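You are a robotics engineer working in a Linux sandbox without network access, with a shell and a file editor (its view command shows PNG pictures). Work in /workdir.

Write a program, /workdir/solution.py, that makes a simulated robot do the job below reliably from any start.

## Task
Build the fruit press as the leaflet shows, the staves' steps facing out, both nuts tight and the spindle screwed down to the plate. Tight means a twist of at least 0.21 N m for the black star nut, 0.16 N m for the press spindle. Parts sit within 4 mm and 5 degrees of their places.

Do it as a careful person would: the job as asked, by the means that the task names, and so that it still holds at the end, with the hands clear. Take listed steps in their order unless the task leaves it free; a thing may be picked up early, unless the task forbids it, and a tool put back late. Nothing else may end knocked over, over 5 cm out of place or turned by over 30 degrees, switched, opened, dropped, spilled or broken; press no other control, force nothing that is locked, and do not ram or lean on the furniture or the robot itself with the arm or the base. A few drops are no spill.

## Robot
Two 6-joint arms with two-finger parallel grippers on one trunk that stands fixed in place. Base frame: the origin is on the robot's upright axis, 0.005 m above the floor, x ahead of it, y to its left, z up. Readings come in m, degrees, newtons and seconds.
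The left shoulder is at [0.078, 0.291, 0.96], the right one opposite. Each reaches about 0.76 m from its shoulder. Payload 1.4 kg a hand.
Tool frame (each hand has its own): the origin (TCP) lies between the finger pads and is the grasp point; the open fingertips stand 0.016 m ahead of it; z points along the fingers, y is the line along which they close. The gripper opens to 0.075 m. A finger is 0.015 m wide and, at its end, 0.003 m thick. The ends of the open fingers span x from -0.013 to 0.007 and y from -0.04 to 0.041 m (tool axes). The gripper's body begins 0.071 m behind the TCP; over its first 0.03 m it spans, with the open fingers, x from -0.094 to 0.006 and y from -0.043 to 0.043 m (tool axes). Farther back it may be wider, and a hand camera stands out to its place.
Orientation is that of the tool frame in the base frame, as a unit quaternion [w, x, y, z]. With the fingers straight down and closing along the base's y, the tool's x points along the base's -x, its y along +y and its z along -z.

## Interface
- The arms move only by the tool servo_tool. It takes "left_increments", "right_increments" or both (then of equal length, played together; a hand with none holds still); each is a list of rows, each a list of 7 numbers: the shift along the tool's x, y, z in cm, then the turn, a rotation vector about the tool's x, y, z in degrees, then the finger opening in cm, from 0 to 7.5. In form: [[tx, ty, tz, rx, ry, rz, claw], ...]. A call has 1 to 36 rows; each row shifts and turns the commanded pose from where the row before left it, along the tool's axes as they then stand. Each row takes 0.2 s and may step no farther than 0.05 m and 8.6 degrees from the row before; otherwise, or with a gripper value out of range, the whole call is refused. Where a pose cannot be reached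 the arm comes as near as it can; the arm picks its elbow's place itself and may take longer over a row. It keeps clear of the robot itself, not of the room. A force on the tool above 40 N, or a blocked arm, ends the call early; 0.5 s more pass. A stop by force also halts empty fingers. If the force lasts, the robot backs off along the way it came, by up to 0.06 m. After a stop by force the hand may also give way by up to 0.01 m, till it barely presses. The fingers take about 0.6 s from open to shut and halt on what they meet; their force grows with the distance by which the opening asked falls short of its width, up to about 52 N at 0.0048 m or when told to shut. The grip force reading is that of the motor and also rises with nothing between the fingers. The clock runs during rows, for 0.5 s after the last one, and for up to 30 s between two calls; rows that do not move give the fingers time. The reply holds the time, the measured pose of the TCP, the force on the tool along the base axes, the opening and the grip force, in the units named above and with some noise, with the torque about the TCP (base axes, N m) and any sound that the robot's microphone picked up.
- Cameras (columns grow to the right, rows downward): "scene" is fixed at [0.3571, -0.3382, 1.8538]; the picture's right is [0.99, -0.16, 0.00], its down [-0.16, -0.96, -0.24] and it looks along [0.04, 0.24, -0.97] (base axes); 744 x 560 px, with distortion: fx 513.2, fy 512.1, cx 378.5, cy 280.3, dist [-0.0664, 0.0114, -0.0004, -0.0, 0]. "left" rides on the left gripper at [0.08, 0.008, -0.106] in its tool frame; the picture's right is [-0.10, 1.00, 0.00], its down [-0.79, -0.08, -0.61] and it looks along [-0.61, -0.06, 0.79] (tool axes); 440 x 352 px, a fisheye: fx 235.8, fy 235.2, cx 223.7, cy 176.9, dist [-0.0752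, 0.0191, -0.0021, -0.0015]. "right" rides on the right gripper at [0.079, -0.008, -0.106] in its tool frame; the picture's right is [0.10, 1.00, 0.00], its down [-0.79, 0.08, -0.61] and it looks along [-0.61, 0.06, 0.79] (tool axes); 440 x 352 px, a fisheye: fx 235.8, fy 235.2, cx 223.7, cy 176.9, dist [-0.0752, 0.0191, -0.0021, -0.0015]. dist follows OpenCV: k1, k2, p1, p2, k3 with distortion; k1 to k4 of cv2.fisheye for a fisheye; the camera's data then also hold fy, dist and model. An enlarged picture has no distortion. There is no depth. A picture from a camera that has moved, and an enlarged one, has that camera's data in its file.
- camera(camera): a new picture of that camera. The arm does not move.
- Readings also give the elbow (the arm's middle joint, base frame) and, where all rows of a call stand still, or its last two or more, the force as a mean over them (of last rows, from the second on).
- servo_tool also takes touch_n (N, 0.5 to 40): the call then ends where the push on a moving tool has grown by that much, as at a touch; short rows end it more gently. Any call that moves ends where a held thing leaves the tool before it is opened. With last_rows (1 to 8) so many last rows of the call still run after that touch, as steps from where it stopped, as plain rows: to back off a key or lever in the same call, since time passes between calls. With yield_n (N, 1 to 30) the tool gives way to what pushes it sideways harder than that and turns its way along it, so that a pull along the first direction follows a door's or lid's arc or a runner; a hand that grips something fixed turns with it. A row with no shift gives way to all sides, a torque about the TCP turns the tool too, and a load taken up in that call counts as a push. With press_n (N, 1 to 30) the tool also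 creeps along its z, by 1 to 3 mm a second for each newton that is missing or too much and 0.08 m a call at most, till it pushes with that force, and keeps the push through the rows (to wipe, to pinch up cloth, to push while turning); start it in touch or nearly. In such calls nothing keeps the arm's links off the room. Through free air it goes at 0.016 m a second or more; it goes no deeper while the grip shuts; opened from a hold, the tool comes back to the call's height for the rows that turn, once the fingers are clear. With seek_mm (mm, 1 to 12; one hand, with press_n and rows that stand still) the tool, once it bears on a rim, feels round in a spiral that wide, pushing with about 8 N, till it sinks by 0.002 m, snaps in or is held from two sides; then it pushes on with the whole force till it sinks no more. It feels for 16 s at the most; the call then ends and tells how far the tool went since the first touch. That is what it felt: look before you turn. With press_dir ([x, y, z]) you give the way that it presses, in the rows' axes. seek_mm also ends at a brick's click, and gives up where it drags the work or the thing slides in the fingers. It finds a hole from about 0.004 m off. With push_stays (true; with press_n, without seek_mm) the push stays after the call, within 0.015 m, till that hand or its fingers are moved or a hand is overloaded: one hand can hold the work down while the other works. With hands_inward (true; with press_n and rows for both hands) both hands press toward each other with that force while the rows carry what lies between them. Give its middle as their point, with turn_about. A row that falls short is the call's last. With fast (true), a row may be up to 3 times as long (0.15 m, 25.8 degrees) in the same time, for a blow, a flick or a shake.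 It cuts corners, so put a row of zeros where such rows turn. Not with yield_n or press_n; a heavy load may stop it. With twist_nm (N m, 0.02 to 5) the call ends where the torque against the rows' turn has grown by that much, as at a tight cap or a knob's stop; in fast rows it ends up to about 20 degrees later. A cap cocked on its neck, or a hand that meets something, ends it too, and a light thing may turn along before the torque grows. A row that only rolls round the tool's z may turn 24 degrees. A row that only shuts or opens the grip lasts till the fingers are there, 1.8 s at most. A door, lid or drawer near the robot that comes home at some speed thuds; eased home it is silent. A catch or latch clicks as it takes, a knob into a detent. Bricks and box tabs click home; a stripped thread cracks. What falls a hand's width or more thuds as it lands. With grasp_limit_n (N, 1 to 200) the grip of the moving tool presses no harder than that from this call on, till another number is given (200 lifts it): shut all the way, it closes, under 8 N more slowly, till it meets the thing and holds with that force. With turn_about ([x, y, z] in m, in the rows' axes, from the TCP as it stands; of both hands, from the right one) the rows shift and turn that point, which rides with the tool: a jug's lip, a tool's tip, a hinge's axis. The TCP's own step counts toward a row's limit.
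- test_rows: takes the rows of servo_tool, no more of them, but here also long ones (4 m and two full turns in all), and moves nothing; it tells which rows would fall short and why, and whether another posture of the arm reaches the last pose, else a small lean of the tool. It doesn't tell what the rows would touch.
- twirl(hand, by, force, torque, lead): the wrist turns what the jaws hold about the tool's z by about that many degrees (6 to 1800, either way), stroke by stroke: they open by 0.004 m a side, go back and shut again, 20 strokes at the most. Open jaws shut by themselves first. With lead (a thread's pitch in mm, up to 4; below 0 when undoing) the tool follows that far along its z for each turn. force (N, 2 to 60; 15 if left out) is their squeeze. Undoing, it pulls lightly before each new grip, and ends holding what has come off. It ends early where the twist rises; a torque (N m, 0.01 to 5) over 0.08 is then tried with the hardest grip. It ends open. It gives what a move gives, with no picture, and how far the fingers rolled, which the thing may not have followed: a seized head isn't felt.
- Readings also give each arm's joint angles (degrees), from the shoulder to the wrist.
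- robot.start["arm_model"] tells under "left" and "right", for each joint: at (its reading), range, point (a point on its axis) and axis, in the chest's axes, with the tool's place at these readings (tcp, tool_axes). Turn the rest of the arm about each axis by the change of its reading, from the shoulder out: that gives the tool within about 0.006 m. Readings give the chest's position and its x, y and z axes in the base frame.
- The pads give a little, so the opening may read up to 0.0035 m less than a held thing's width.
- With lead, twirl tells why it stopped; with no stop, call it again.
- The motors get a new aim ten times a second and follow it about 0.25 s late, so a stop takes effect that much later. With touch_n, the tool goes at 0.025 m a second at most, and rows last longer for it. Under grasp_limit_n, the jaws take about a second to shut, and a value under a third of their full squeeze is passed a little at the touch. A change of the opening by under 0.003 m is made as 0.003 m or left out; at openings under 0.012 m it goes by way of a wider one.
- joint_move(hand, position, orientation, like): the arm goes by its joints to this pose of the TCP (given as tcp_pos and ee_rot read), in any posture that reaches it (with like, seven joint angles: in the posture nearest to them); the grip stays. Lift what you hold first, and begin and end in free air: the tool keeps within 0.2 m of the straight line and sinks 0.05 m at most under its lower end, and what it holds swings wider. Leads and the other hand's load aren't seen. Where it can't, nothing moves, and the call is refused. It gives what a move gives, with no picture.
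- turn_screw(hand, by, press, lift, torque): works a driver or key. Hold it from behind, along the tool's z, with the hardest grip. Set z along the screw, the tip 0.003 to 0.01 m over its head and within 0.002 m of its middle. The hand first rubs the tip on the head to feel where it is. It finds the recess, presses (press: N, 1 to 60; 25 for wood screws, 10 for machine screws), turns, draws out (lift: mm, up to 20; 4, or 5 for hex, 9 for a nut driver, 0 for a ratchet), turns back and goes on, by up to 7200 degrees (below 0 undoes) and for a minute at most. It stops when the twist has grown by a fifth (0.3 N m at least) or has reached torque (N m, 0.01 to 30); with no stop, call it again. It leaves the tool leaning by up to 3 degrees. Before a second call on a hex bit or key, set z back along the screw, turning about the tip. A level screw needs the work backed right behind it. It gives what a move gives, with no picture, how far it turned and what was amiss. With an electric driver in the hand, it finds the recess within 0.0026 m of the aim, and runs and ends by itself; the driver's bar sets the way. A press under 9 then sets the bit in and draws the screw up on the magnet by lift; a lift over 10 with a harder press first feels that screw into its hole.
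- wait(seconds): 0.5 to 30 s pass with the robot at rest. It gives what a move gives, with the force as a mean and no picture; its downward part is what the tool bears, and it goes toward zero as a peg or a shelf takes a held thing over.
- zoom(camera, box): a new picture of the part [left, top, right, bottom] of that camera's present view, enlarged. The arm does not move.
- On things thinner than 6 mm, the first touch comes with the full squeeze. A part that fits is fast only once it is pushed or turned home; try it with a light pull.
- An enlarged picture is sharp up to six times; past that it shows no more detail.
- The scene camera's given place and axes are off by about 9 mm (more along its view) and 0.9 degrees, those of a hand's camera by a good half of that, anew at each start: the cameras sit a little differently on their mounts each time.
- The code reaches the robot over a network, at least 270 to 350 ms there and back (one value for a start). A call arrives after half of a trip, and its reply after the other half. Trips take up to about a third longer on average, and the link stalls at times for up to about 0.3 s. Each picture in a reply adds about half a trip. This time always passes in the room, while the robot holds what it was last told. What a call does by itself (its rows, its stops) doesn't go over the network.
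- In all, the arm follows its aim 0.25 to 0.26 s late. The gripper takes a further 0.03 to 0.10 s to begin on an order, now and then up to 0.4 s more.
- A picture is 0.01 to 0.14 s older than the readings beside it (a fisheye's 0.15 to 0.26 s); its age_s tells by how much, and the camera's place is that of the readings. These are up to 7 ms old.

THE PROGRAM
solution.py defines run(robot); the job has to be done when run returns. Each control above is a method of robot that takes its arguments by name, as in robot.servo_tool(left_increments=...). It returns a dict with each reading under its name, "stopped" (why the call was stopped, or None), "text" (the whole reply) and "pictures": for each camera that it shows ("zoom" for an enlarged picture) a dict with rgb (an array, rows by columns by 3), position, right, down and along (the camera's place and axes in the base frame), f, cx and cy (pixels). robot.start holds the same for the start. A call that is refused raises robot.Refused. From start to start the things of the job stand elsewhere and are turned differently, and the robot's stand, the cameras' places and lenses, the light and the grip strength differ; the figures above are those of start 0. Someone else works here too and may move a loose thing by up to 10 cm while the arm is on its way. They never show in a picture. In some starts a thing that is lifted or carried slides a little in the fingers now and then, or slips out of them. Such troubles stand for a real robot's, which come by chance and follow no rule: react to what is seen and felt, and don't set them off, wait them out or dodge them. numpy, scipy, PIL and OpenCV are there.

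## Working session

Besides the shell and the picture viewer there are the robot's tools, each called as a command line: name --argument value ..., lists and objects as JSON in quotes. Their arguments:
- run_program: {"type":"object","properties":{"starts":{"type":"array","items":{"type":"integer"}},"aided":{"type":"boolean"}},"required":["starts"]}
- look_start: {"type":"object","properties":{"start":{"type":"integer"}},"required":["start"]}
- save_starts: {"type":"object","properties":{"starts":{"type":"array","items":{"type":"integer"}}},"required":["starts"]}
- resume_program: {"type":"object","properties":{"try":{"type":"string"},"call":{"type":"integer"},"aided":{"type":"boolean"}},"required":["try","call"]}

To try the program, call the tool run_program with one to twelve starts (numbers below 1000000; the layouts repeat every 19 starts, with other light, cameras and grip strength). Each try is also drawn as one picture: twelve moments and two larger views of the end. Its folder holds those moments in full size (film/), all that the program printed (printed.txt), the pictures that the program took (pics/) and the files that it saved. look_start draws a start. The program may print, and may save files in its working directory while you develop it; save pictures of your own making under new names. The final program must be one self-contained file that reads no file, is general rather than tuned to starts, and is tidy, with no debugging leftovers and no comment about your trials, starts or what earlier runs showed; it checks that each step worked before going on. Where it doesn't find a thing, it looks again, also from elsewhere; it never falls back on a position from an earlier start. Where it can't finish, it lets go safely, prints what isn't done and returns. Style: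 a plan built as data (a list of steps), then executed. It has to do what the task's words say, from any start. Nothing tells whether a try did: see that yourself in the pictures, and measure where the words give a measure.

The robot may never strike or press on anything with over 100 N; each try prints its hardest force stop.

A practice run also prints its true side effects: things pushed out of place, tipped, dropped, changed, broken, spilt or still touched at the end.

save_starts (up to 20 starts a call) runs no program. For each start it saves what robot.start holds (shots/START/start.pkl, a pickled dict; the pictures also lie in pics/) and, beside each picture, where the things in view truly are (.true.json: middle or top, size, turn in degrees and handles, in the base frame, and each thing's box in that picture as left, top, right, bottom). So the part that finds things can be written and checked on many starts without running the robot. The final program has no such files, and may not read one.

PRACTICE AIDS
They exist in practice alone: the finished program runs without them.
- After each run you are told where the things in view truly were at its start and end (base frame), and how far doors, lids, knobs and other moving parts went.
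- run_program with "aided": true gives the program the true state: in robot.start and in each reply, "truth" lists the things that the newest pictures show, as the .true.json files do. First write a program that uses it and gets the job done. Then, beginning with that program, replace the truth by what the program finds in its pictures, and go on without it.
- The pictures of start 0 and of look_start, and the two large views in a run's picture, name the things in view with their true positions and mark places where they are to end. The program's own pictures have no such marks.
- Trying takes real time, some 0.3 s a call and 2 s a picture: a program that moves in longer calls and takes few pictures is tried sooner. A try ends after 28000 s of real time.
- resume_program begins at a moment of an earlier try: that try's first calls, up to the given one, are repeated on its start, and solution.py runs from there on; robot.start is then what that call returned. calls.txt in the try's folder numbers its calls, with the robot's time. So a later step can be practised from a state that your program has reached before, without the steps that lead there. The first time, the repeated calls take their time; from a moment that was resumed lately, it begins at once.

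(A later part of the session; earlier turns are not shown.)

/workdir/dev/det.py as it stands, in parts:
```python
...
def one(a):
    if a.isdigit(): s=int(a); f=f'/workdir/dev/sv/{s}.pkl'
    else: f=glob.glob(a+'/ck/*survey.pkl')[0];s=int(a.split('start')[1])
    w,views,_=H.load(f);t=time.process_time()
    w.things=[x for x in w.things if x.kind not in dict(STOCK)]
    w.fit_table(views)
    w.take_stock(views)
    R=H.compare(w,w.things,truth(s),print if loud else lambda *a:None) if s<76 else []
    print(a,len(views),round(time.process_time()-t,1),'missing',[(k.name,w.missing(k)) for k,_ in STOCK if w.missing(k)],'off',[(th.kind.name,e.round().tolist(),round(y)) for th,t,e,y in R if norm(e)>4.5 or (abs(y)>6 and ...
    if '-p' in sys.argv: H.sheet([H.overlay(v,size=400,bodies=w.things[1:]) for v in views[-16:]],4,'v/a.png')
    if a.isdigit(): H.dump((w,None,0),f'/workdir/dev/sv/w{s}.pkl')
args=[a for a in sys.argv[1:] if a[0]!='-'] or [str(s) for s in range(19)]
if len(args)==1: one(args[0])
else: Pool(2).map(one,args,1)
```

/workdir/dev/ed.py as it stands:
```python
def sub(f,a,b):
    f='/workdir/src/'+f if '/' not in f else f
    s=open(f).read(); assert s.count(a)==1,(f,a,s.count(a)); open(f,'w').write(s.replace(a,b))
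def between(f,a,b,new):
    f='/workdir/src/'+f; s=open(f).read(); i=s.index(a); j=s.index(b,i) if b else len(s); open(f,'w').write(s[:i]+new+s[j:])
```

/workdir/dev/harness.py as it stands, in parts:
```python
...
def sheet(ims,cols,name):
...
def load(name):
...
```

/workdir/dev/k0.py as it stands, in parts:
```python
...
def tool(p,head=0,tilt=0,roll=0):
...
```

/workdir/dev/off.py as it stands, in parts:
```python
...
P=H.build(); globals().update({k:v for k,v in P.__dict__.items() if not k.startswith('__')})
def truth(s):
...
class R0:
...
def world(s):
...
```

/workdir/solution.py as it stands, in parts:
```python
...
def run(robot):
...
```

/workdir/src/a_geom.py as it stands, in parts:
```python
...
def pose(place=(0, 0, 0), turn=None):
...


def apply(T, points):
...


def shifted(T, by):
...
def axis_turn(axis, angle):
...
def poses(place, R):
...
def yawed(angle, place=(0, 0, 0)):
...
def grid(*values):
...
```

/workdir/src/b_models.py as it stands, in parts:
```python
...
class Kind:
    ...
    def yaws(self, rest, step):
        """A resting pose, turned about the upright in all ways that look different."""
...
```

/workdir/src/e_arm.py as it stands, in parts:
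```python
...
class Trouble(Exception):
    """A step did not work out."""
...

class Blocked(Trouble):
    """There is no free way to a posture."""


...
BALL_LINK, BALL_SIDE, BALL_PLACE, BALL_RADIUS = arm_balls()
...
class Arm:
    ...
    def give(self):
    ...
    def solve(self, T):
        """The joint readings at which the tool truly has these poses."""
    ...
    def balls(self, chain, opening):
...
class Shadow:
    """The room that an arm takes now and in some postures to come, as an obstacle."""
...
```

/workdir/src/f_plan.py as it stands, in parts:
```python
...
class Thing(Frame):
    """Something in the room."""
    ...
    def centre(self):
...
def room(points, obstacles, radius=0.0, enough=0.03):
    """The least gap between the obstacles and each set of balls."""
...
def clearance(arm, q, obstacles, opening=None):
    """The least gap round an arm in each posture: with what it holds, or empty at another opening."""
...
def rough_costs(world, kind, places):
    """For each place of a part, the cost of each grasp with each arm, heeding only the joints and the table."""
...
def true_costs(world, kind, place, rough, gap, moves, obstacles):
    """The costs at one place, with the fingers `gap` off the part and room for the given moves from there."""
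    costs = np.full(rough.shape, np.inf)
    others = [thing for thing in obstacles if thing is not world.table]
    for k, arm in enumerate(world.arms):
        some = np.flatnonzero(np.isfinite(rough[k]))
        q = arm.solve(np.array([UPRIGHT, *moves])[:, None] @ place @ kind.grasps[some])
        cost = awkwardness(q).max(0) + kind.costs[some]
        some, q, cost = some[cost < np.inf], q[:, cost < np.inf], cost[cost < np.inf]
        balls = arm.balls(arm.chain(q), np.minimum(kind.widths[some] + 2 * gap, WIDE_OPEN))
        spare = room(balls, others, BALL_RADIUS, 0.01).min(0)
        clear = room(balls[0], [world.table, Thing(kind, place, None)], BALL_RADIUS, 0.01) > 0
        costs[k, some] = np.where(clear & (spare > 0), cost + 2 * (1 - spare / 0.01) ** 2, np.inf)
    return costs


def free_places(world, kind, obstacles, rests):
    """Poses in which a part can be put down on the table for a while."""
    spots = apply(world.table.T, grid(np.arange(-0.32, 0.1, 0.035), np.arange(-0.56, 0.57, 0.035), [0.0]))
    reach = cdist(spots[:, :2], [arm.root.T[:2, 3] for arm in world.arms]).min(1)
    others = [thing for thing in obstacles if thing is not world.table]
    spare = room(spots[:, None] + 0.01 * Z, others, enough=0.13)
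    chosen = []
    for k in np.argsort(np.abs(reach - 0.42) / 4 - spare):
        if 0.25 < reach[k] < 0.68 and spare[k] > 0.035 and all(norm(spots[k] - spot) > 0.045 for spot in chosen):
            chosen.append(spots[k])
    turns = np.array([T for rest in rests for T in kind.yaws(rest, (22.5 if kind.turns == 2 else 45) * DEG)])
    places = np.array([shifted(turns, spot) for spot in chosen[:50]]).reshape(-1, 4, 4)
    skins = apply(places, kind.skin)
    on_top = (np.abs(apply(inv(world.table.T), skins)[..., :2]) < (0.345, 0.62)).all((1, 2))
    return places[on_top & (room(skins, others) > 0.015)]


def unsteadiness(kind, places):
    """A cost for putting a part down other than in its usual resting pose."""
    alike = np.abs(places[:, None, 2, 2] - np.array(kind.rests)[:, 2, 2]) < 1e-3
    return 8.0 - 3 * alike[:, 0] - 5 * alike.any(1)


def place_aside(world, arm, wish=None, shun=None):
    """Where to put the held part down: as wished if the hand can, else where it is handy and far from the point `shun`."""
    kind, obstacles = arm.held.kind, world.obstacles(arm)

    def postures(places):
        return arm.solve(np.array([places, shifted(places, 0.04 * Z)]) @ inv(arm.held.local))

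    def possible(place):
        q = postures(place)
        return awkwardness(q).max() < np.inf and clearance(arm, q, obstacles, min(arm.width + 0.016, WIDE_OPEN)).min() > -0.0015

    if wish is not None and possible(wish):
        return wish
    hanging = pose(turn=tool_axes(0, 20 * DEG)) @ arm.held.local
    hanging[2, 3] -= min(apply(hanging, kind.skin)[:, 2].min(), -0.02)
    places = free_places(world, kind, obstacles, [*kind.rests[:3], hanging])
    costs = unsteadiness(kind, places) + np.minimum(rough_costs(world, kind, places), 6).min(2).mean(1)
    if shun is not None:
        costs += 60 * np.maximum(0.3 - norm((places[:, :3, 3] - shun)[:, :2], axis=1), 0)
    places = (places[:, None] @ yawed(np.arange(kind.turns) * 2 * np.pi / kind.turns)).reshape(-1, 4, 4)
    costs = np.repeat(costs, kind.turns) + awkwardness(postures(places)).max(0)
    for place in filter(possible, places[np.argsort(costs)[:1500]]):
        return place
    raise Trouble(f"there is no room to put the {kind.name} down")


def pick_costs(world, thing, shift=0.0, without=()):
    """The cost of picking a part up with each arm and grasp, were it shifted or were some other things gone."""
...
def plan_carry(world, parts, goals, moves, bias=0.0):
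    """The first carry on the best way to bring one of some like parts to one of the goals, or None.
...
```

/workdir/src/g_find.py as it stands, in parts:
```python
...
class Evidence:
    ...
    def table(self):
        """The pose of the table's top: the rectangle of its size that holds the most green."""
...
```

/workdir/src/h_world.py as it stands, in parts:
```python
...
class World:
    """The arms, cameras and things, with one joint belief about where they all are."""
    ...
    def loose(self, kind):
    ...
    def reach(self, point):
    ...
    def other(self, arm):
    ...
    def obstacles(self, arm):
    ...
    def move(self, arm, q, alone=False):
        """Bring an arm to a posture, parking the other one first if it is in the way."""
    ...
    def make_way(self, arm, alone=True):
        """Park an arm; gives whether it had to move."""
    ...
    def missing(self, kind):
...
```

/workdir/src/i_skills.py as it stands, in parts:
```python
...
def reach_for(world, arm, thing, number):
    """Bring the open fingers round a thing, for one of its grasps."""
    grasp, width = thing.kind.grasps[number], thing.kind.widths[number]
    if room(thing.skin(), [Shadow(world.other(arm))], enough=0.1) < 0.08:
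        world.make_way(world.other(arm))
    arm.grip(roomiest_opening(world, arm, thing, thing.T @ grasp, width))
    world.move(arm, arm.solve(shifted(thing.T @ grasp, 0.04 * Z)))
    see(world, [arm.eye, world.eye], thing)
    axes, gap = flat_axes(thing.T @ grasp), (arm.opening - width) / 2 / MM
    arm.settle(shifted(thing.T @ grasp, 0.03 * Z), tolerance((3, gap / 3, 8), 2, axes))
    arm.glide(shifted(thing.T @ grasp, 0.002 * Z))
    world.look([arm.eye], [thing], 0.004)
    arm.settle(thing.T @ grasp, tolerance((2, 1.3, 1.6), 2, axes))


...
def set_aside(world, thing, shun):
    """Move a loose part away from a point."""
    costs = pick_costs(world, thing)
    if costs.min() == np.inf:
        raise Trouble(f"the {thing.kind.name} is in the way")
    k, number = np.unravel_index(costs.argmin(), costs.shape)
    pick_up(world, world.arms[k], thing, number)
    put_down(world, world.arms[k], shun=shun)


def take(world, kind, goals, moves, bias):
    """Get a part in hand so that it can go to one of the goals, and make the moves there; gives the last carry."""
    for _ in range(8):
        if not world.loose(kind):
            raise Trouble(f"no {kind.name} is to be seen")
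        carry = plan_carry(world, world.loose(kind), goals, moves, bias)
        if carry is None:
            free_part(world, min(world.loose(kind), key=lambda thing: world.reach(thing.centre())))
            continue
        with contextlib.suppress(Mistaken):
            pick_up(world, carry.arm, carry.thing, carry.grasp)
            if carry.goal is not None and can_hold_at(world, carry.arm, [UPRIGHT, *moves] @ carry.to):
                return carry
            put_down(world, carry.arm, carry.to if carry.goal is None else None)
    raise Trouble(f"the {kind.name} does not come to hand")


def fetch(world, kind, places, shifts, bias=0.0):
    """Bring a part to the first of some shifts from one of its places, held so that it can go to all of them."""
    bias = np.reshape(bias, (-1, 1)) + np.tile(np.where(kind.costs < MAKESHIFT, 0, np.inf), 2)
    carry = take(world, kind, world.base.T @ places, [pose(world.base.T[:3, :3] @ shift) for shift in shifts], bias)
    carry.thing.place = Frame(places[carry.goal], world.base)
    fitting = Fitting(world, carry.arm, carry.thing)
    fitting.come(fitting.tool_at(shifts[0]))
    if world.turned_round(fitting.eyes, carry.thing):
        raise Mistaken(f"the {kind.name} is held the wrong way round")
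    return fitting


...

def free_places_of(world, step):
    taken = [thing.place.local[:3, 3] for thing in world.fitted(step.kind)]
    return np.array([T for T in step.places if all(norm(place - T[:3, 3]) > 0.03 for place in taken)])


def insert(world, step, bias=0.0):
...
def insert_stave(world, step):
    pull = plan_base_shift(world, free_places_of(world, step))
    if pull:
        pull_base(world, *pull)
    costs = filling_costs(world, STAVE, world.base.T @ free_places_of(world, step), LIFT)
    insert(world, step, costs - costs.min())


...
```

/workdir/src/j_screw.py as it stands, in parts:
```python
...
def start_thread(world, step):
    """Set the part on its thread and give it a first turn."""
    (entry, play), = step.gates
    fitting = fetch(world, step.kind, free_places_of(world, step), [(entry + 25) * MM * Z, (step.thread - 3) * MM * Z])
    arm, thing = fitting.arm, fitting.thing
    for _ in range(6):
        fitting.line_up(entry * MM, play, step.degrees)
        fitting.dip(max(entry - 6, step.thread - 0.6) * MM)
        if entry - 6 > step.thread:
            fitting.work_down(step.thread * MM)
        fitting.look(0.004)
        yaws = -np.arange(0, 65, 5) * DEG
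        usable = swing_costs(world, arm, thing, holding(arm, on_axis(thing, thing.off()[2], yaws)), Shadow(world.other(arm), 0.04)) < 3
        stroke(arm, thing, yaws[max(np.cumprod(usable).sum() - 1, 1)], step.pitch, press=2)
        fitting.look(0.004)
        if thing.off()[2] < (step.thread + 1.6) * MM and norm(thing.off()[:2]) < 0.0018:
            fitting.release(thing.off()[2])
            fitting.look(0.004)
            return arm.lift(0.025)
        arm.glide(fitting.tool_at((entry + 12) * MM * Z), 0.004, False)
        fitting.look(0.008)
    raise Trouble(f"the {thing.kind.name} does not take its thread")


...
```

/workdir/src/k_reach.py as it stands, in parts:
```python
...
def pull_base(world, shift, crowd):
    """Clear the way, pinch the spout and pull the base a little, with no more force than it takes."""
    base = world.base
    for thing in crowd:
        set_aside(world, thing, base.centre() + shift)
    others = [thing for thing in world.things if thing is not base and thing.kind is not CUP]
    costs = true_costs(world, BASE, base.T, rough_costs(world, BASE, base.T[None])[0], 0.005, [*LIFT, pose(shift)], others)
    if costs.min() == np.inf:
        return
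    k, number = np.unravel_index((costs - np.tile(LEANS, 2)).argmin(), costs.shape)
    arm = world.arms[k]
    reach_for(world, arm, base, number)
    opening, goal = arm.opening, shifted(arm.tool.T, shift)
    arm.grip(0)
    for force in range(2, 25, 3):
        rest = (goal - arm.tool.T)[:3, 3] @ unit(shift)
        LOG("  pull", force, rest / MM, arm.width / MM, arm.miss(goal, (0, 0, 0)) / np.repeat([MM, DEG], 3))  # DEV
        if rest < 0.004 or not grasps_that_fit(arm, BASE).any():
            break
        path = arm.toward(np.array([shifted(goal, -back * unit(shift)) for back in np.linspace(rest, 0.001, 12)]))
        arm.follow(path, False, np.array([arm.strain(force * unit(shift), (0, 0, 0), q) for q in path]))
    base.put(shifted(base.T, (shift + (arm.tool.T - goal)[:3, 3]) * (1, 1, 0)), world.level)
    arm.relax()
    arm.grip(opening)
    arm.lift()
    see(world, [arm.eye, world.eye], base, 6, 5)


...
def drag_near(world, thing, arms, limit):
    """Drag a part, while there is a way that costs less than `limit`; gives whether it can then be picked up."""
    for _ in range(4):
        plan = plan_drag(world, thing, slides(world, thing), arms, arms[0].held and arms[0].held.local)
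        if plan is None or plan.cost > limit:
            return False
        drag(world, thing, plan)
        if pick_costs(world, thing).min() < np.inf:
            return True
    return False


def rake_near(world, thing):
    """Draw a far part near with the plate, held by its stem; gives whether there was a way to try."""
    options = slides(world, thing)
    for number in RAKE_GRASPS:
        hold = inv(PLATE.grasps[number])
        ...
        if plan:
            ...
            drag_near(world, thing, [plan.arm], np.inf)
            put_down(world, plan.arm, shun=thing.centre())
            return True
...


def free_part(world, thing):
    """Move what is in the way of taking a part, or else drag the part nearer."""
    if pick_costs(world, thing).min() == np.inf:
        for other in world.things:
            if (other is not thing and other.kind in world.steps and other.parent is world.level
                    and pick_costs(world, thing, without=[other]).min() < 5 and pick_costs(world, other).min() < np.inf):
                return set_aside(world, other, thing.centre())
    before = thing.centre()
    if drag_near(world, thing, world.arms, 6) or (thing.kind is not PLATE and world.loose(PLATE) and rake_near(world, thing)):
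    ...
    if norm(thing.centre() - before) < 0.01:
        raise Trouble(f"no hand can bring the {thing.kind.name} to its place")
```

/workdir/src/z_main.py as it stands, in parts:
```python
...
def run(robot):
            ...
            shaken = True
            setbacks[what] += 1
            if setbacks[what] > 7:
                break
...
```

```bash
cd /workdir && cat > dev/mock.py <<'E'
"""dry run with an ideal arm and no cameras"""
from off import *
from multiprocessing import Pool
import traceback
loud='-v' in sys.argv
def one(s):
    out=[]; t0=time.time()
    P.LOG=(lambda *a:print(*a) if not any(k in str(a[0]) for k in ('settle','nudge','seen','dipped','pushed','stroke','watch')) else None) if loud else (lambda *a:out.append('\n    !'+str(a[2])+str(a[3][-4:])) if a[0]=='TROUBLE' else None)
    P.print=lambda *a:out.append(' '+' '.join(a)[:60]) if 'Setback' not in a[0] else None
    w,_,_=H.load(f'/workdir/dev/sv/w{s}.pkl'); hits={}
    if w.missing(BAR):
        t=[t for t in truth(s) if 'cross' in t['name']][0]; b=[t for t in truth(s) if 'press base' in t['name']][0]
        d=apply(w.base.T,(0,-.0298,0))-np.r_[b['centre'][:2],0]; w.things.append(Thing(BAR,yawed(t['yaw']*DEG,np.r_[t['centre'][:2],-.0018]+d),w.level))
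    def setq(a,q):
        a.q=a.aim=q
        for link,axis,place,angle in zip(a.links,JOINT_AXES,JOINT_PLACES,q+a.give()): link.parent.local=poses(place,axis_turn(axis,angle))
    def follow(a,path,learn=True,extra=0,**o):
        path=np.array(path); who=sys._getframe(2).f_code.co_name+'/'+sys._getframe(3).f_code.co_name
        over=np.abs(np.clip(path,*JOINT_RANGE)-path).max()/DEG
        if over>0: hits['range '+who]=round(over)
        path=np.clip(path,*JOINT_RANGE)
        for t in w.obstacles(a)+[Shadow(w.other(a),.02)]:
            c=clearance(a,path[::2],[t]).min()
            if c<-.003 and not(getattr(t,'kind',0) is BENCH and c>-.008): k=who+' '+getattr(getattr(t,'kind',0),'name','arm'); hits[k]=min(hits.get(k,0),round(c*1e3))
        setq(a,path[-1]); a.torque=np.zeros(3)
        if who.startswith('tighten') and sys._getframe(2).f_locals['height']<0: a.torque=np.ones(3)
    def grip(a,opening,squeeze=200):
        a.opening=float(np.clip(opening,0,WIDE_OPEN))
        if a.held: return
        a.width=a.opening
        if opening==0:
            for t in w.things:
                if len(t.kind.grasps):
                    o=inv(a.tool.T)@t.T@t.kind.grasps; m=norm(o[:,:3,3],axis=1)+.015*norm(o[:,:3,:3]-np.eye(3),axis=(1,2))
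                    if m.min()<.005: a.width=t.kind.widths[m.argmin()]; out.append('' if t.parent is w.base else f' {t.kind.name[:3]}{a.hand[0].upper()}'+('(%.1f)'%t.kind.costs[m.argmin()])*bool(t.kind.costs[m.argmin()]>.6))
    Arm.follow=follow; Arm.grip=grip; Arm.regain=Arm.relax=lambda a:None; Arm.nudge=lambda a,c:setq(a,np.clip(a.q+c,*JOINT_RANGE))
    World.look=lambda *a,**k:.8; World.turned_round=lambda *a:False; World.review=lambda w:None
    for name in ('drag','pull_base'):
        f=P.__dict__.setdefault('_'+name,P.__dict__[name]); P.__dict__[name]=lambda *a,f=f,name=name:(out.append(' <'+name+'>'),f(*a))[1]
    P.World=lambda *a:w
    try: P.run(R0(s))
    except Exception: out.append(traceback.format_exc()[-700:])
    return f'{s:2d}'+''.join(out)+f' {time.time()-t0:.0f}s\n      '+str({k:v for k,v in hits.items() if not k.startswith(('drag/','tighten/run nut','pull_base/'))or 'range' in k})
args=[int(a) for a in sys.argv[1:] if a[0]!='-'] or range(19)
for o in Pool(2).imap(one,args,1): print(o,flush=True)
E
timeout 570 python dev/mock.py 0 5 6 13 18 15
```

```text
 0 cupR staR staR staL staL staR staL staR staL staL staL staR blaL blaR steR steR plaR croR(2.4) nutL
    !the nut does not take its thread['run:82', 'start_thread:62'] nutL
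    !"local variable ''height'' is not defined"['run:82', 'tighten:83', 'glide:193', 'follow:26']
    !"local variable ''height'' is not defined"['run:82', 'tighten:83', 'glide:193', 'follow:26']
    !"local variable ''height'' is not defined"['run:82', 'tighten:83', 'glide:193', 'follow:26']
    !"local variable ''height'' is not defined"['run:82', 'tighten:83', 'glide:193', 'follow:26']
    !"local variable ''height'' is not defined"['run:82', 'tighten:83', 'glide:193', 'follow:26']
    !"local variable ''height'' is not defined"['run:82', 'tighten:83', 'glide:193', 'follow:26']
    !"local variable ''height'' is not defined"['run:82', 'tighten:83', 'glide:193', 'follow:26']
    !"local variable ''height'' is not defined"['run:82', 'tighten:83', 'glide:193', 'follow:26']Traceback (most recent call last):
  File "/workdir/dev/mock.py", line 41, in one
    try: P.run(R0(s))
         ~~~~~^^^^^^^
  File "/workdir/src/z_main.py", line 95, in run
    for tidy_up in (free_hands, World.park):
                                ^^^^^^^^^^
AttributeError: 'function' object has no attribute 'park'
 45s
      {'slide_in/run base': -6, 'lower/insert base': -9, 'work_down/lower base': -11, 'range start_thread/run': 7, 'start_thread/run base': -4, 'start_thread/run crossbar': -7, 'range lift/start_thread': 7, 'lift/start_thread crossbar': -5, 'lift/start_thread nut': -3, 'move/come nut': -7}
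 5 cupR <pull_base> staL <pull_base> staR <pull_base> basL staL staL staL staL staL(0.9) <drag>
    !no hand can bring the stave to its place['insert:278', 'fetch:158', 'take:145', 'free_part:94']
    !no hand can bring the stave to its place['insert:278', 'fetch:158', 'take:145', 'free_part:94']
    !no hand can bring the stave to its place['insert:278', 'fetch:158', 'take:145', 'free_part:94']
    !no hand can bring the stave to its place['insert:278', 'fetch:158', 'take:145', 'free_part:94']
    !no hand can bring the stave to its place['insert:278', 'fetch:158', 'take:145', 'free_part:94']
    !no hand can bring the stave to its place['insert:278', 'fetch:158', 'take:145', 'free_part:94']
    !no hand can bring the stave to its place['insert:278', 'fetch:158', 'take:145', 'free_part:94']
    !no hand can bring the stave to its place['insert:278', 'fetch:158', 'take:145', 'free_part:94']Traceback (most recent call last):
  File "/workdir/dev/mock.py", line 41, in one
    try: P.run(R0(s))
         ~~~~~^^^^^^^
  File "/workdir/src/z_main.py", line 95, in run
    for tidy_up in (free_hands, World.park):
                                ^^^^^^^^^^
AttributeError: 'function' object has no attribute 'park'
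 89s
      {'slide_in/run base': -6, 'lower/insert base': -9, 'work_down/lower base': -11, '<lambda>/insert_stave base': -6}multiprocessing.pool.RemoteTraceback: 
"""
Traceback (most recent call last):
  File "/workdir/dev/mock.py", line 10, in one
    w,_,_=H.load(f'/workdir/dev/sv/w{s}.pkl'); hits={}
          ~~~~~~^^^^^^^^^^^^^^^^^^^^^^^^^^^^^
  File "/workdir/dev/harness.py", line 56, in load
    out=R(open(name,'rb')).load(); w=out[0]
_pickle.UnpicklingError: NEWOBJ class argument must be a type, not function
"""

The above exception was the direct cause of the following exception:

Traceback (most recent call last):
  File "/workdir/dev/mock.py", line 45, in <module>
    for o in Pool(2).imap(one,args,1): print(o,flush=True)
             ~~~~~~~~~~~~^^^^^^^^^^^^
_pickle.UnpicklingError: NEWOBJ class argument must be a type, not function
```

```bash
cd /workdir && cat > dev/t.py <<'E'
import sys; sys.path.append('/workdir/dev')
from ed import *
sub('/workdir/dev/mock.py',"f_locals['height']","f_locals.get('height',1)")
sub('/workdir/dev/mock.py',"Pool(2)","Pool(2,maxtasksperchild=1)")
sub('/workdir/dev/mock.py',"    P.World=lambda *a:w\n","    P.World=lambda *a:w; P.World.park=World.park\n")
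sub('/workdir/dev/mock.py',"''.join(out)+f' {time","''.join(x for k,x in enumerate(out) if x[:1]!='\\n' or x not in out[:k])+f' {time")
sub('/workdir/dev/mock.py',"'pull_base/'))","'pull_base/','slide_in/run base','lower/insert base','work_down/lower base'))")
between('k_reach.py','''    for thing in crowd:
        set_aside''','    reach_for(world, arm, base','''    parts = [thing for kind in world.steps for thing in world.loose(kind)]
    others = [thing for thing in world.things if thing not in (base, *parts) and thing.kind is not CUP]
    costs = true_costs(world, BASE, base.T, rough_costs(world, BASE, base.T[None])[0], 0.005, [*LIFT, pose(shift)], others)
    if costs.min() == np.inf:
        return
    k, number = np.unravel_index((costs - np.tile(LEANS, 2)).argmin(), costs.shape)
    arm = world.arms[k]
    q = arm.solve([UPRIGHT, *LIFT, pose(shift)] @ base.T @ BASE.grasps[number])
    for thing in sorted(parts, key=lambda thing: world.reach(thing.centre())):
        if thing in crowd or clearance(arm, q, [thing], 0.045).min() < 0.004:
            set_aside(world, thing, apply(base.T, -0.1 * Y) + shift)
''')
sub('k_reach.py','''    if pick_costs(world, thing).min() == np.inf:
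        for other in world.things:
            if (other is not thing and other.kind in world.steps and other.parent is world.level
                    and pick_costs(world, thing, without=[other]).min() < 5 and pick_costs(world, other).min() < np.inf):
                return set_aside(world, other, thing.centre())
''','''    if pick_costs(world, thing).min() < np.inf:
        raise Trouble(f"no hand can bring the {thing.kind.name} to its place")
    for other in (other for kind in world.steps for other in world.loose(kind) if other is not thing):
        if pick_costs(world, thing, without=[other]).min() < 6 and pick_costs(world, other).min() < np.inf:
            return set_aside(world, other, thing.centre())
''')
sub('k_reach.py','''0.01:
        raise Trouble(f"no hand can bring the {thing.kind.name} to its place")''','''0.01:
        raise Trouble(f"the {thing.kind.name} is out of reach")''')
sub('i_skills.py','bias = np.reshape(bias, (-1, 1)) + np.tile','bias = bias + np.tile')
sub('i_skills.py','insert(world, step, costs - costs.min())','insert(world, step, costs[:, None] - costs.min())')
sub('j_screw.py','''    fitting = fetch(world, step.kind, free_places_of(world, step), [(entry + 25) * MM * Z, (step.thread - 3) * MM * Z])
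''','''    places = free_places_of(world, step)
    cramped = sum(np.minimum(rough_costs(world, step.kind, world.base.T @ places @ yawed(-turn * DEG, step.thread * MM * Z)), 2) for turn in (20, 50))
    fitting = fetch(world, step.kind, places, [(entry + 25) * MM * Z, step.thread * MM * Z], cramped.reshape(len(places), -1))
''')
E
python dev/t.py; timeout 570 python dev/mock.py 0 5 6 13 18 15
```

```text
 0 cupR staR staR staL staL staR staL staR staL staL staL staR blaL blaR steR steR plaR croR(2.4) nutL nutR spiR The press is built. 43s
      {'work_down/start_thread crossbar': -3, 'start_thread/run crossbar': -6}
 5 cupR <pull_base> staL basL staL staL staL staR staL staL staL(1.6) staL <drag> blaL blaL steR steL plaL croL(2.4) nutL nutR spiR The press is built. 77s
      {'<lambda>/insert_stave base': -6, 'work_down/start_thread crossbar': -3, 'start_thread/run crossbar': -6}
 6 cupR staR staR staR staR staR staL staR staL staR staR staR <drag> blaR blaR steR plaR croR(3.1) croR nutR nutR spiR The press is built. 45s
      {'lift/drag arm': -5, 'move/make_way arm': -4, 'lift/pick_up spindle holder': -16, 'work_down/start_thread crossbar': -3, 'start_thread/run crossbar': -6}
13 cupL <pull_base> staL basL staL staL staL staL staL staL staL staL(1.6) staL blaL blaL plaR plaR <drag> steR steR plaL croL(2.4) nutL nutR spiR(3.5) spiL The press is built. 79s
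      {'<lambda>/insert_stave base': -5, 'lift/drag arm': -7, 'move/make_way arm': -4, 'lift/put_down plate': -7, 'reach_for/pick_up plate': -5, 'work_down/start_thread crossbar': -3, 'start_thread/run crossbar': -6}
18 cupR <pull_base> nutR staL basR staL staL staR staR staR staL staR staL staR staL(4.0) staR blaL blaL steR steR plaR croR(2.4) nutR nutR spiR(2.5) spiR The press is built. 68s
      {'<lambda>/insert_stave base': -3, 'work_down/start_thread crossbar': -3, 'start_thread/run crossbar': -5}
15 cupL staL staR staR staL staL staL staL staL staR plaL plaL <drag>
    !no hand can bring the black hoop to its place['insert:278', 'fetch:158', 'take:145', 'free_part:88'] Not done: the black hoop round the staves' feet; the steel h 44s
      {}
```

```bash
cd /workdir && cat > dev/t.py <<'E'
import sys; sys.path.append('/workdir/dev')
from ed import *
sub('k_reach.py','''    arm.grip(0)
    world.move(arm, arm.solve(shifted(plan.start''','''    world.make_way(world.other(arm))
    arm.grip(0)
    world.move(arm, arm.solve(shifted(plan.start''')
sub('k_reach.py','''    reach_for(world, arm, base, number)
''','''    world.make_way(world.other(arm))
    reach_for(world, arm, base, number)
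''')
sub('/workdir/dev/mock.py',"    P.World=lambda","""    ims=[]
    if '-p' in sys.argv:
        g=P.see; P.see=lambda w,e,t,*a:(sys._getframe(1).f_code.co_name!='reach_for' and t.kind is not STAVE or sys._getframe(1).f_code.co_name=='drag') and ims.append(top(w,f'{s} {t.kind.name}',300)) and 0
    P.World=lambda""")
sub('/workdir/dev/mock.py',"    return f'{s:2d}'","    if ims: H.sheet(ims[-10:],5,f'/workdir/v/m{s}.png')\n    return f'{s:2d}'")
sub('/workdir/dev/mock.py',"import traceback","import traceback\nfrom top import top")
E
python dev/t.py; timeout 570 python dev/mock.py -p 13 15 8 12 7; python - <<'E'
import cv2,numpy as np
ims=[cv2.imread(f'/workdir/v/m{s}.png') for s in (13,15)]
W=max(i.shape[1] for i in ims); cv2.imwrite('/workdir/v/a.png',np.vstack([np.pad(i,((0,0),(0,W-i.shape[1]),(0,0))) for i in ims]))
E
```

```text
13 cupL <pull_base> staL basL staL staL staL staL staL staL staL staL(1.6) staL blaL blaL plaR plaR <drag> steR steR plaL croL(2.4) nutL nutR spiR(3.5) spiL The press is built. 80s
      {'<lambda>/insert_stave base': -5, 'lift/put_down plate': -7, 'reach_for/pick_up plate': -5, 'work_down/start_thread crossbar': -3, 'start_thread/run crossbar': -6}
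15 cupL staL staR staR staL staL staL staL staL staR plaL plaL <drag>
    !no hand can bring the black hoop to its place['insert:278', 'fetch:158', 'take:145', 'free_part:90'] Not done: the black hoop round the staves' feet; the steel h 46s
      {}
 8 cupR staL staL staR staL staR staL staR staL(1.6) staR plaL plaL <drag> staL staR plaL <drag>
    !no hand can bring the black hoop to its place['insert:278', 'fetch:158', 'take:145', 'free_part:90'] Not done: the black hoop round the staves' feet; the steel h 100s
      {}
12 cupL staL staR staR staR staL staR(0.9) staL staR staR(2.5) staR plaR(2.5) <drag> <drag> blaR blaR steR plaR croL croR nutR nutR spiR(2.5) spiR The press is built. 129s
      {'work_down/start_thread crossbar': -3, 'start_thread/run crossbar': -6}
```

View /workdir/v/a.png

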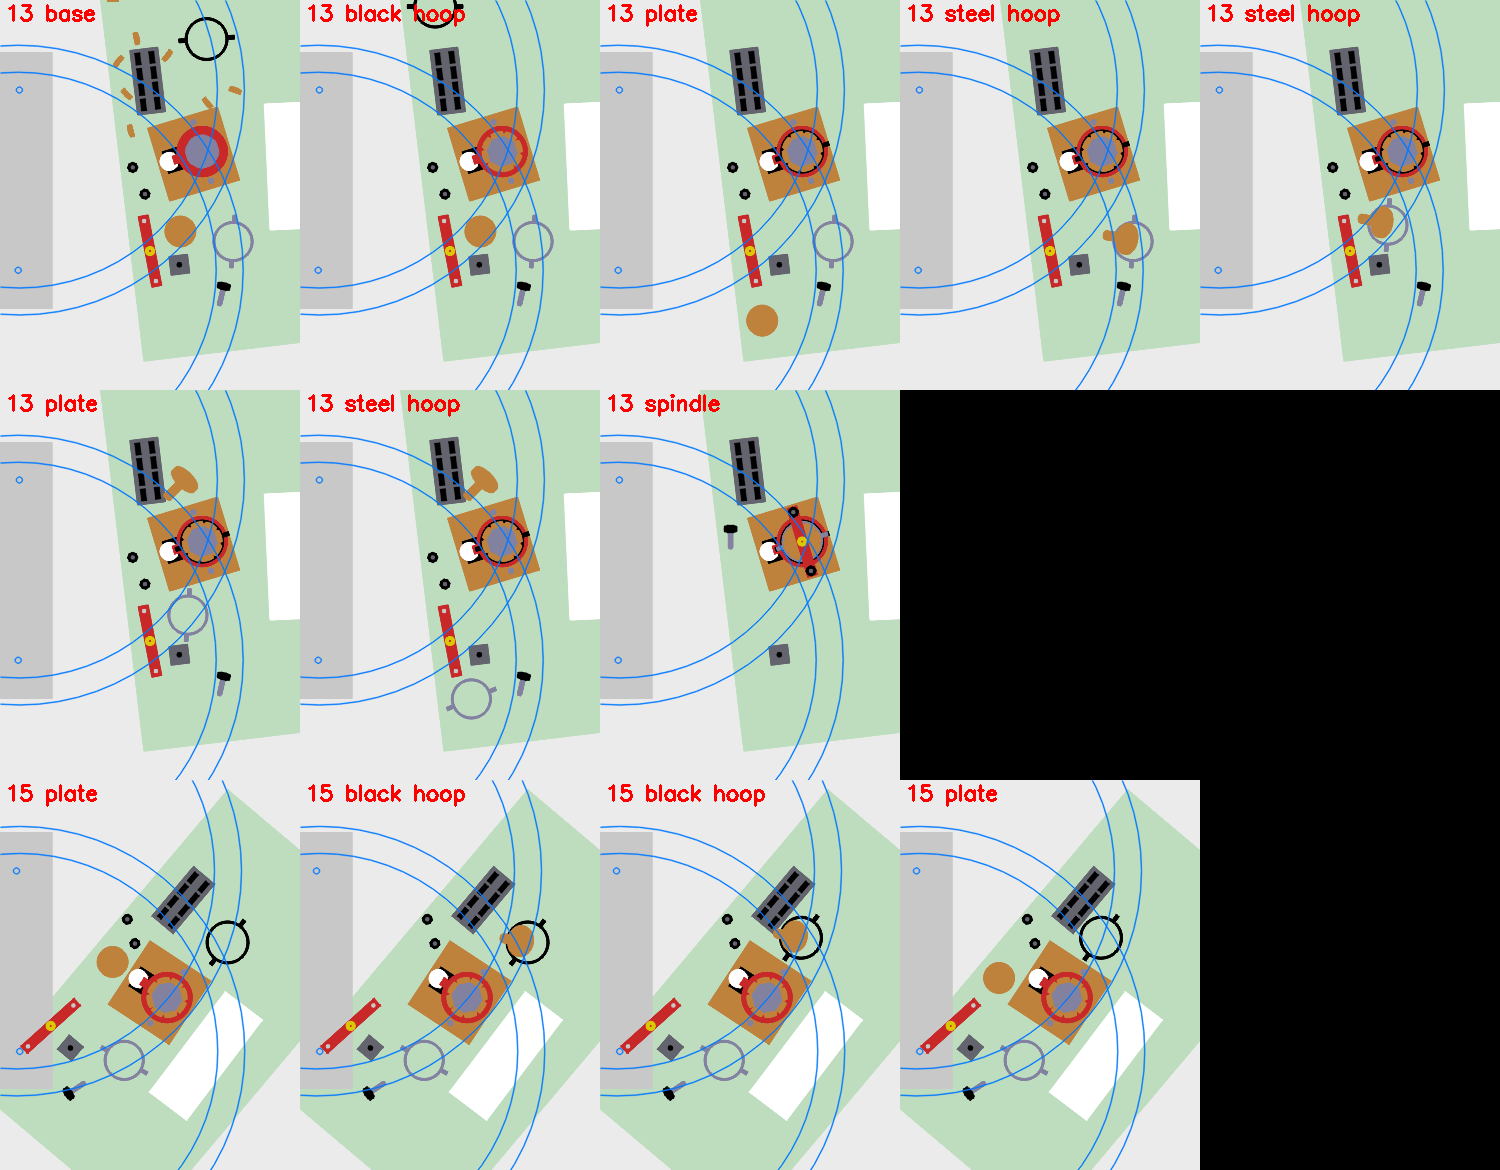

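```bash
cd /workdir && cat > dev/t.py <<'E'
import sys; sys.path.append('/workdir/dev')
from ed import *
between('f_plan.py','def free_places','def unsteadiness','''def free_places(world, kind, obstacles, rests):
    """Poses in which a part can be put down for a while: on the table or, if it is broad, on top of the rack."""
    spots = apply(world.table.T, grid(np.arange(-0.32, 0.1, 0.015), np.arange(-0.56, 0.57, 0.015), [0.0]))
    reach = cdist(spots[:, :2], [arm.root.T[:2, 3] for arm in world.arms]).min(1)
    others = [thing for thing in obstacles if thing is not world.table]
    spare = room(spots[:, None] + 0.01 * Z, others, enough=0.13)
    spare = np.minimum(spare, apply(inv(world.table.T), spots)[:, 0] + 0.36)
    chosen = []
    for k in np.argsort(np.abs(reach - 0.42) / 4 - spare):
        if 0.25 < reach[k] < 0.68 and spare[k] > 0.035 and all(norm(spots[k] - spot) > 0.04 for spot in chosen):
            chosen.append(spots[k])
    turns = np.array([T for rest in rests for T in kind.yaws(rest, (22.5 if kind.turns == 2 else 45) * DEG)])
    places = np.array([shifted(turns, spot) for spot in chosen[:50]]).reshape(-1, 4, 4)
    skins = apply(places, kind.skin)
    on_top = (np.abs(apply(inv(world.table.T), skins)[..., :2]) < (0.35, 0.62)).all((1, 2))
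    places = places[on_top & (room(skins, others) > 0.012)]
    for rack in world.loose(RACK) if kind in (BLACK_HOOP, STEEL_HOOP, PLATE) else ():
        high = np.vstack([rack.T @ shifted(turns[turns[:, 2, 2] > 0.9999], (x, 0, 0.025)) for x in (-0.055, -0.03, 0, 0.03, 0.055)])
        places = np.vstack([places, high[room(apply(high, kind.skin), [thing for thing in others if thing is not rack]) > 0.012]])
    return places


''')
sub('f_plan.py','''        clear = room(balls[0], [world.table, Thing(kind, place, None)], BALL_RADIUS, 0.01) > 0
''','''        rising = balls[0] + np.array([0, 0.015, 0.035])[:, None, None, None] * Z
        clear = room(rising, [world.table, Thing(kind, place, None)], BALL_RADIUS, 0.001).min(0) > 0
''')
sub('f_plan.py','costs = unsteadiness(kind, places) + np.minimum','costs = 3 * unsteadiness(kind, places) + np.minimum')
sub('f_plan.py','''        costs += 60 * np.maximum(0.3 - norm((places[:, :3, 3] - shun)[:, :2], axis=1), 0)''','''        costs += 40 * np.maximum(0.3 - cdist(places[:, :3, 3], shun).min(1), 0)''')
sub('f_plan.py','far from the point `shun`','far from the points `shun`')
sub('i_skills.py','away from a point.','away from some points.')
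sub('k_reach.py','apply(base.T, -0.1 * Y) + shift)','[apply(base.T, -0.1 * Y) + shift])')
sub('k_reach.py','shun=thing.centre())','shun=[thing.centre()])')
between('k_reach.py','def free_part',None,'''def free_part(world, thing, plan_for):
    """Drag a part nearer if it can't be picked up; move what else keeps `plan_for` from finding a carry."""
    near, before = pick_costs(world, thing).min() < np.inf, thing.centre()
    for other in [other for kind in world.steps for other in world.loose(kind) if other is not thing]:
        if (near or pick_costs(world, thing, without=[other]).min() < 6) and pick_costs(world, other).min() < np.inf:
            world.things.remove(other)
            carry = plan_for([thing])
            world.things.append(other)
            if carry:
                return set_aside(world, other, [before, carry.to[:3, 3]])
    if drag_near(world, thing, world.arms, 6) or (thing.kind is not PLATE and world.loose(PLATE) and rake_near(world, thing)):
        return None
    drag_near(world, thing, world.arms, np.inf)
    if norm(thing.centre() - before) < 0.01:
        raise Hopeless(f"no hand can bring the {thing.kind.name} to its place")
''')
sub('i_skills.py','''    for _ in range(8):
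        if not world.loose(kind):
            raise Trouble(f"no {kind.name} is to be seen")
        carry = plan_carry(world, world.loose(kind), goals, moves, bias)
        if carry is None:
            free_part(world, min(world.loose(kind), key=lambda thing: world.reach(thing.centre())))
''','''    def plan_for(parts):
        return plan_carry(world, parts, goals, moves, bias)

    for _ in range(8):
        if not world.loose(kind):
            raise Hopeless(f"no {kind.name} is to be seen")
        carry = plan_for(world.loose(kind))
        if carry is None:
            free_part(world, min(world.loose(kind), key=lambda thing: world.reach(thing.centre())), plan_for)
''')
sub('e_arm.py','''class Blocked(Trouble):''','''class Hopeless(Trouble):
    """There is no way to do a step as things now lie."""


class Blocked(Trouble):''')
sub('z_main.py','''            setbacks[what] += 1
            if setbacks[what] > 7:''','''            setbacks[what] += 3 if isinstance(trouble, Hopeless) else 1
            if setbacks[what] > 8:''')
E
python dev/t.py; timeout 575 python dev/mock.py -p 8 15 13 1 2 3 4 9 10 11
```

```text
 8 cupR staL staL staR staL staR staL staR staL(1.6) staR
    !no hand can bring the plate to its place['free_part:97', 'rake_near:80', 'take:148', 'free_part:101'] Not done: stave 8 in its pocket, step outward; the black hoo 235s
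      {}
15 cupL staL staR staR staL staL staL staL staL staR
    !no hand can bring the plate to its place['free_part:97', 'rake_near:80', 'take:148', 'free_part:101'] Not done: the black hoop round the staves' feet; the steel h 127s
      {}
13 cupL <pull_base> staL basL staL staL staL staL staL staL staL staL staL(1.6) staL blaL blaL plaR plaR <drag> steR steL plaR croL(2.4) nutL nutR spiR(3.5) spiL The press is built. 83s
      {'<lambda>/insert_stave base': -5, 'work_down/start_thread crossbar': -3, 'start_thread/run crossbar': -6}
 1 cupR staR staR staR staL(0.9) staL staR staL staR staL staR(1.6) staL staR blaL blaR steR steR plaR croL(2.4) nutR nutL nutL spiR(3.5) spiR The press is built. 56s
      {'range lift/start_thread': 7, 'lift/start_thread crossbar': -8, 'move/come crossbar': -8, 'work_down/start_thread crossbar': -3, 'start_thread/run crossbar': -6}
 2 cupR staL staL staR staL staL staL staL staR staL staL blaL steR steR plaL croL(2.4) nutL nutR spiR The press is built. 45s
      {'work_down/start_thread crossbar': -3, 'start_thread/run crossbar': -6}
 3 cupR staR staR staR staR staR staR staL staR staL staR blaL blaR steR plaR croR(2.4) nutR nutR spiR The press is built. 35s
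      {'work_down/start_thread crossbar': -3, 'start_thread/run crossbar': -5}
 4 cupR staL staR staR staR staR staL staR staL staL staR blaL steR steR plaR croR(2.4) nutR nutL
    !the nut does not take its thread['run:82', 'start_thread:64'] nutL spiR The press is built. 48s
      {'lift/pick_up rack': -13, 'range start_thread/run': 7, 'start_thread/run base': -5, 'start_thread/run crossbar': -9, 'work_down/start_thread crossbar': -3}
 9 cupR staR staL staL staR staL staL staL staR staL blaL blaR steR plaL croL(2.4) nutR nutL spiR The press is built. 44s
      {'work_down/start_thread crossbar': -3, 'start_thread/run crossbar': -6}
10 cupL staR staR staR staR staR staR staL staR staL staR blaL blaR steR plaR croR(2.4) nutR nutL spiR The press is built. 40s
      {'range lift/start_thread': 7, 'move/come nut': -4, 'work_down/start_thread crossbar': -3, 'start_thread/run crossbar': -6}
11 cupR staR staR staR staR staL staL staL staR(0.9) staL(1.6) staR blaL blaL steR steR plaR croR(2.4) nutL nutR spiR(2.5) spiR The press is built. 45s
      {'work_down/start_thread crossbar': -3, 'start_thread/run crossbar': -6}
```

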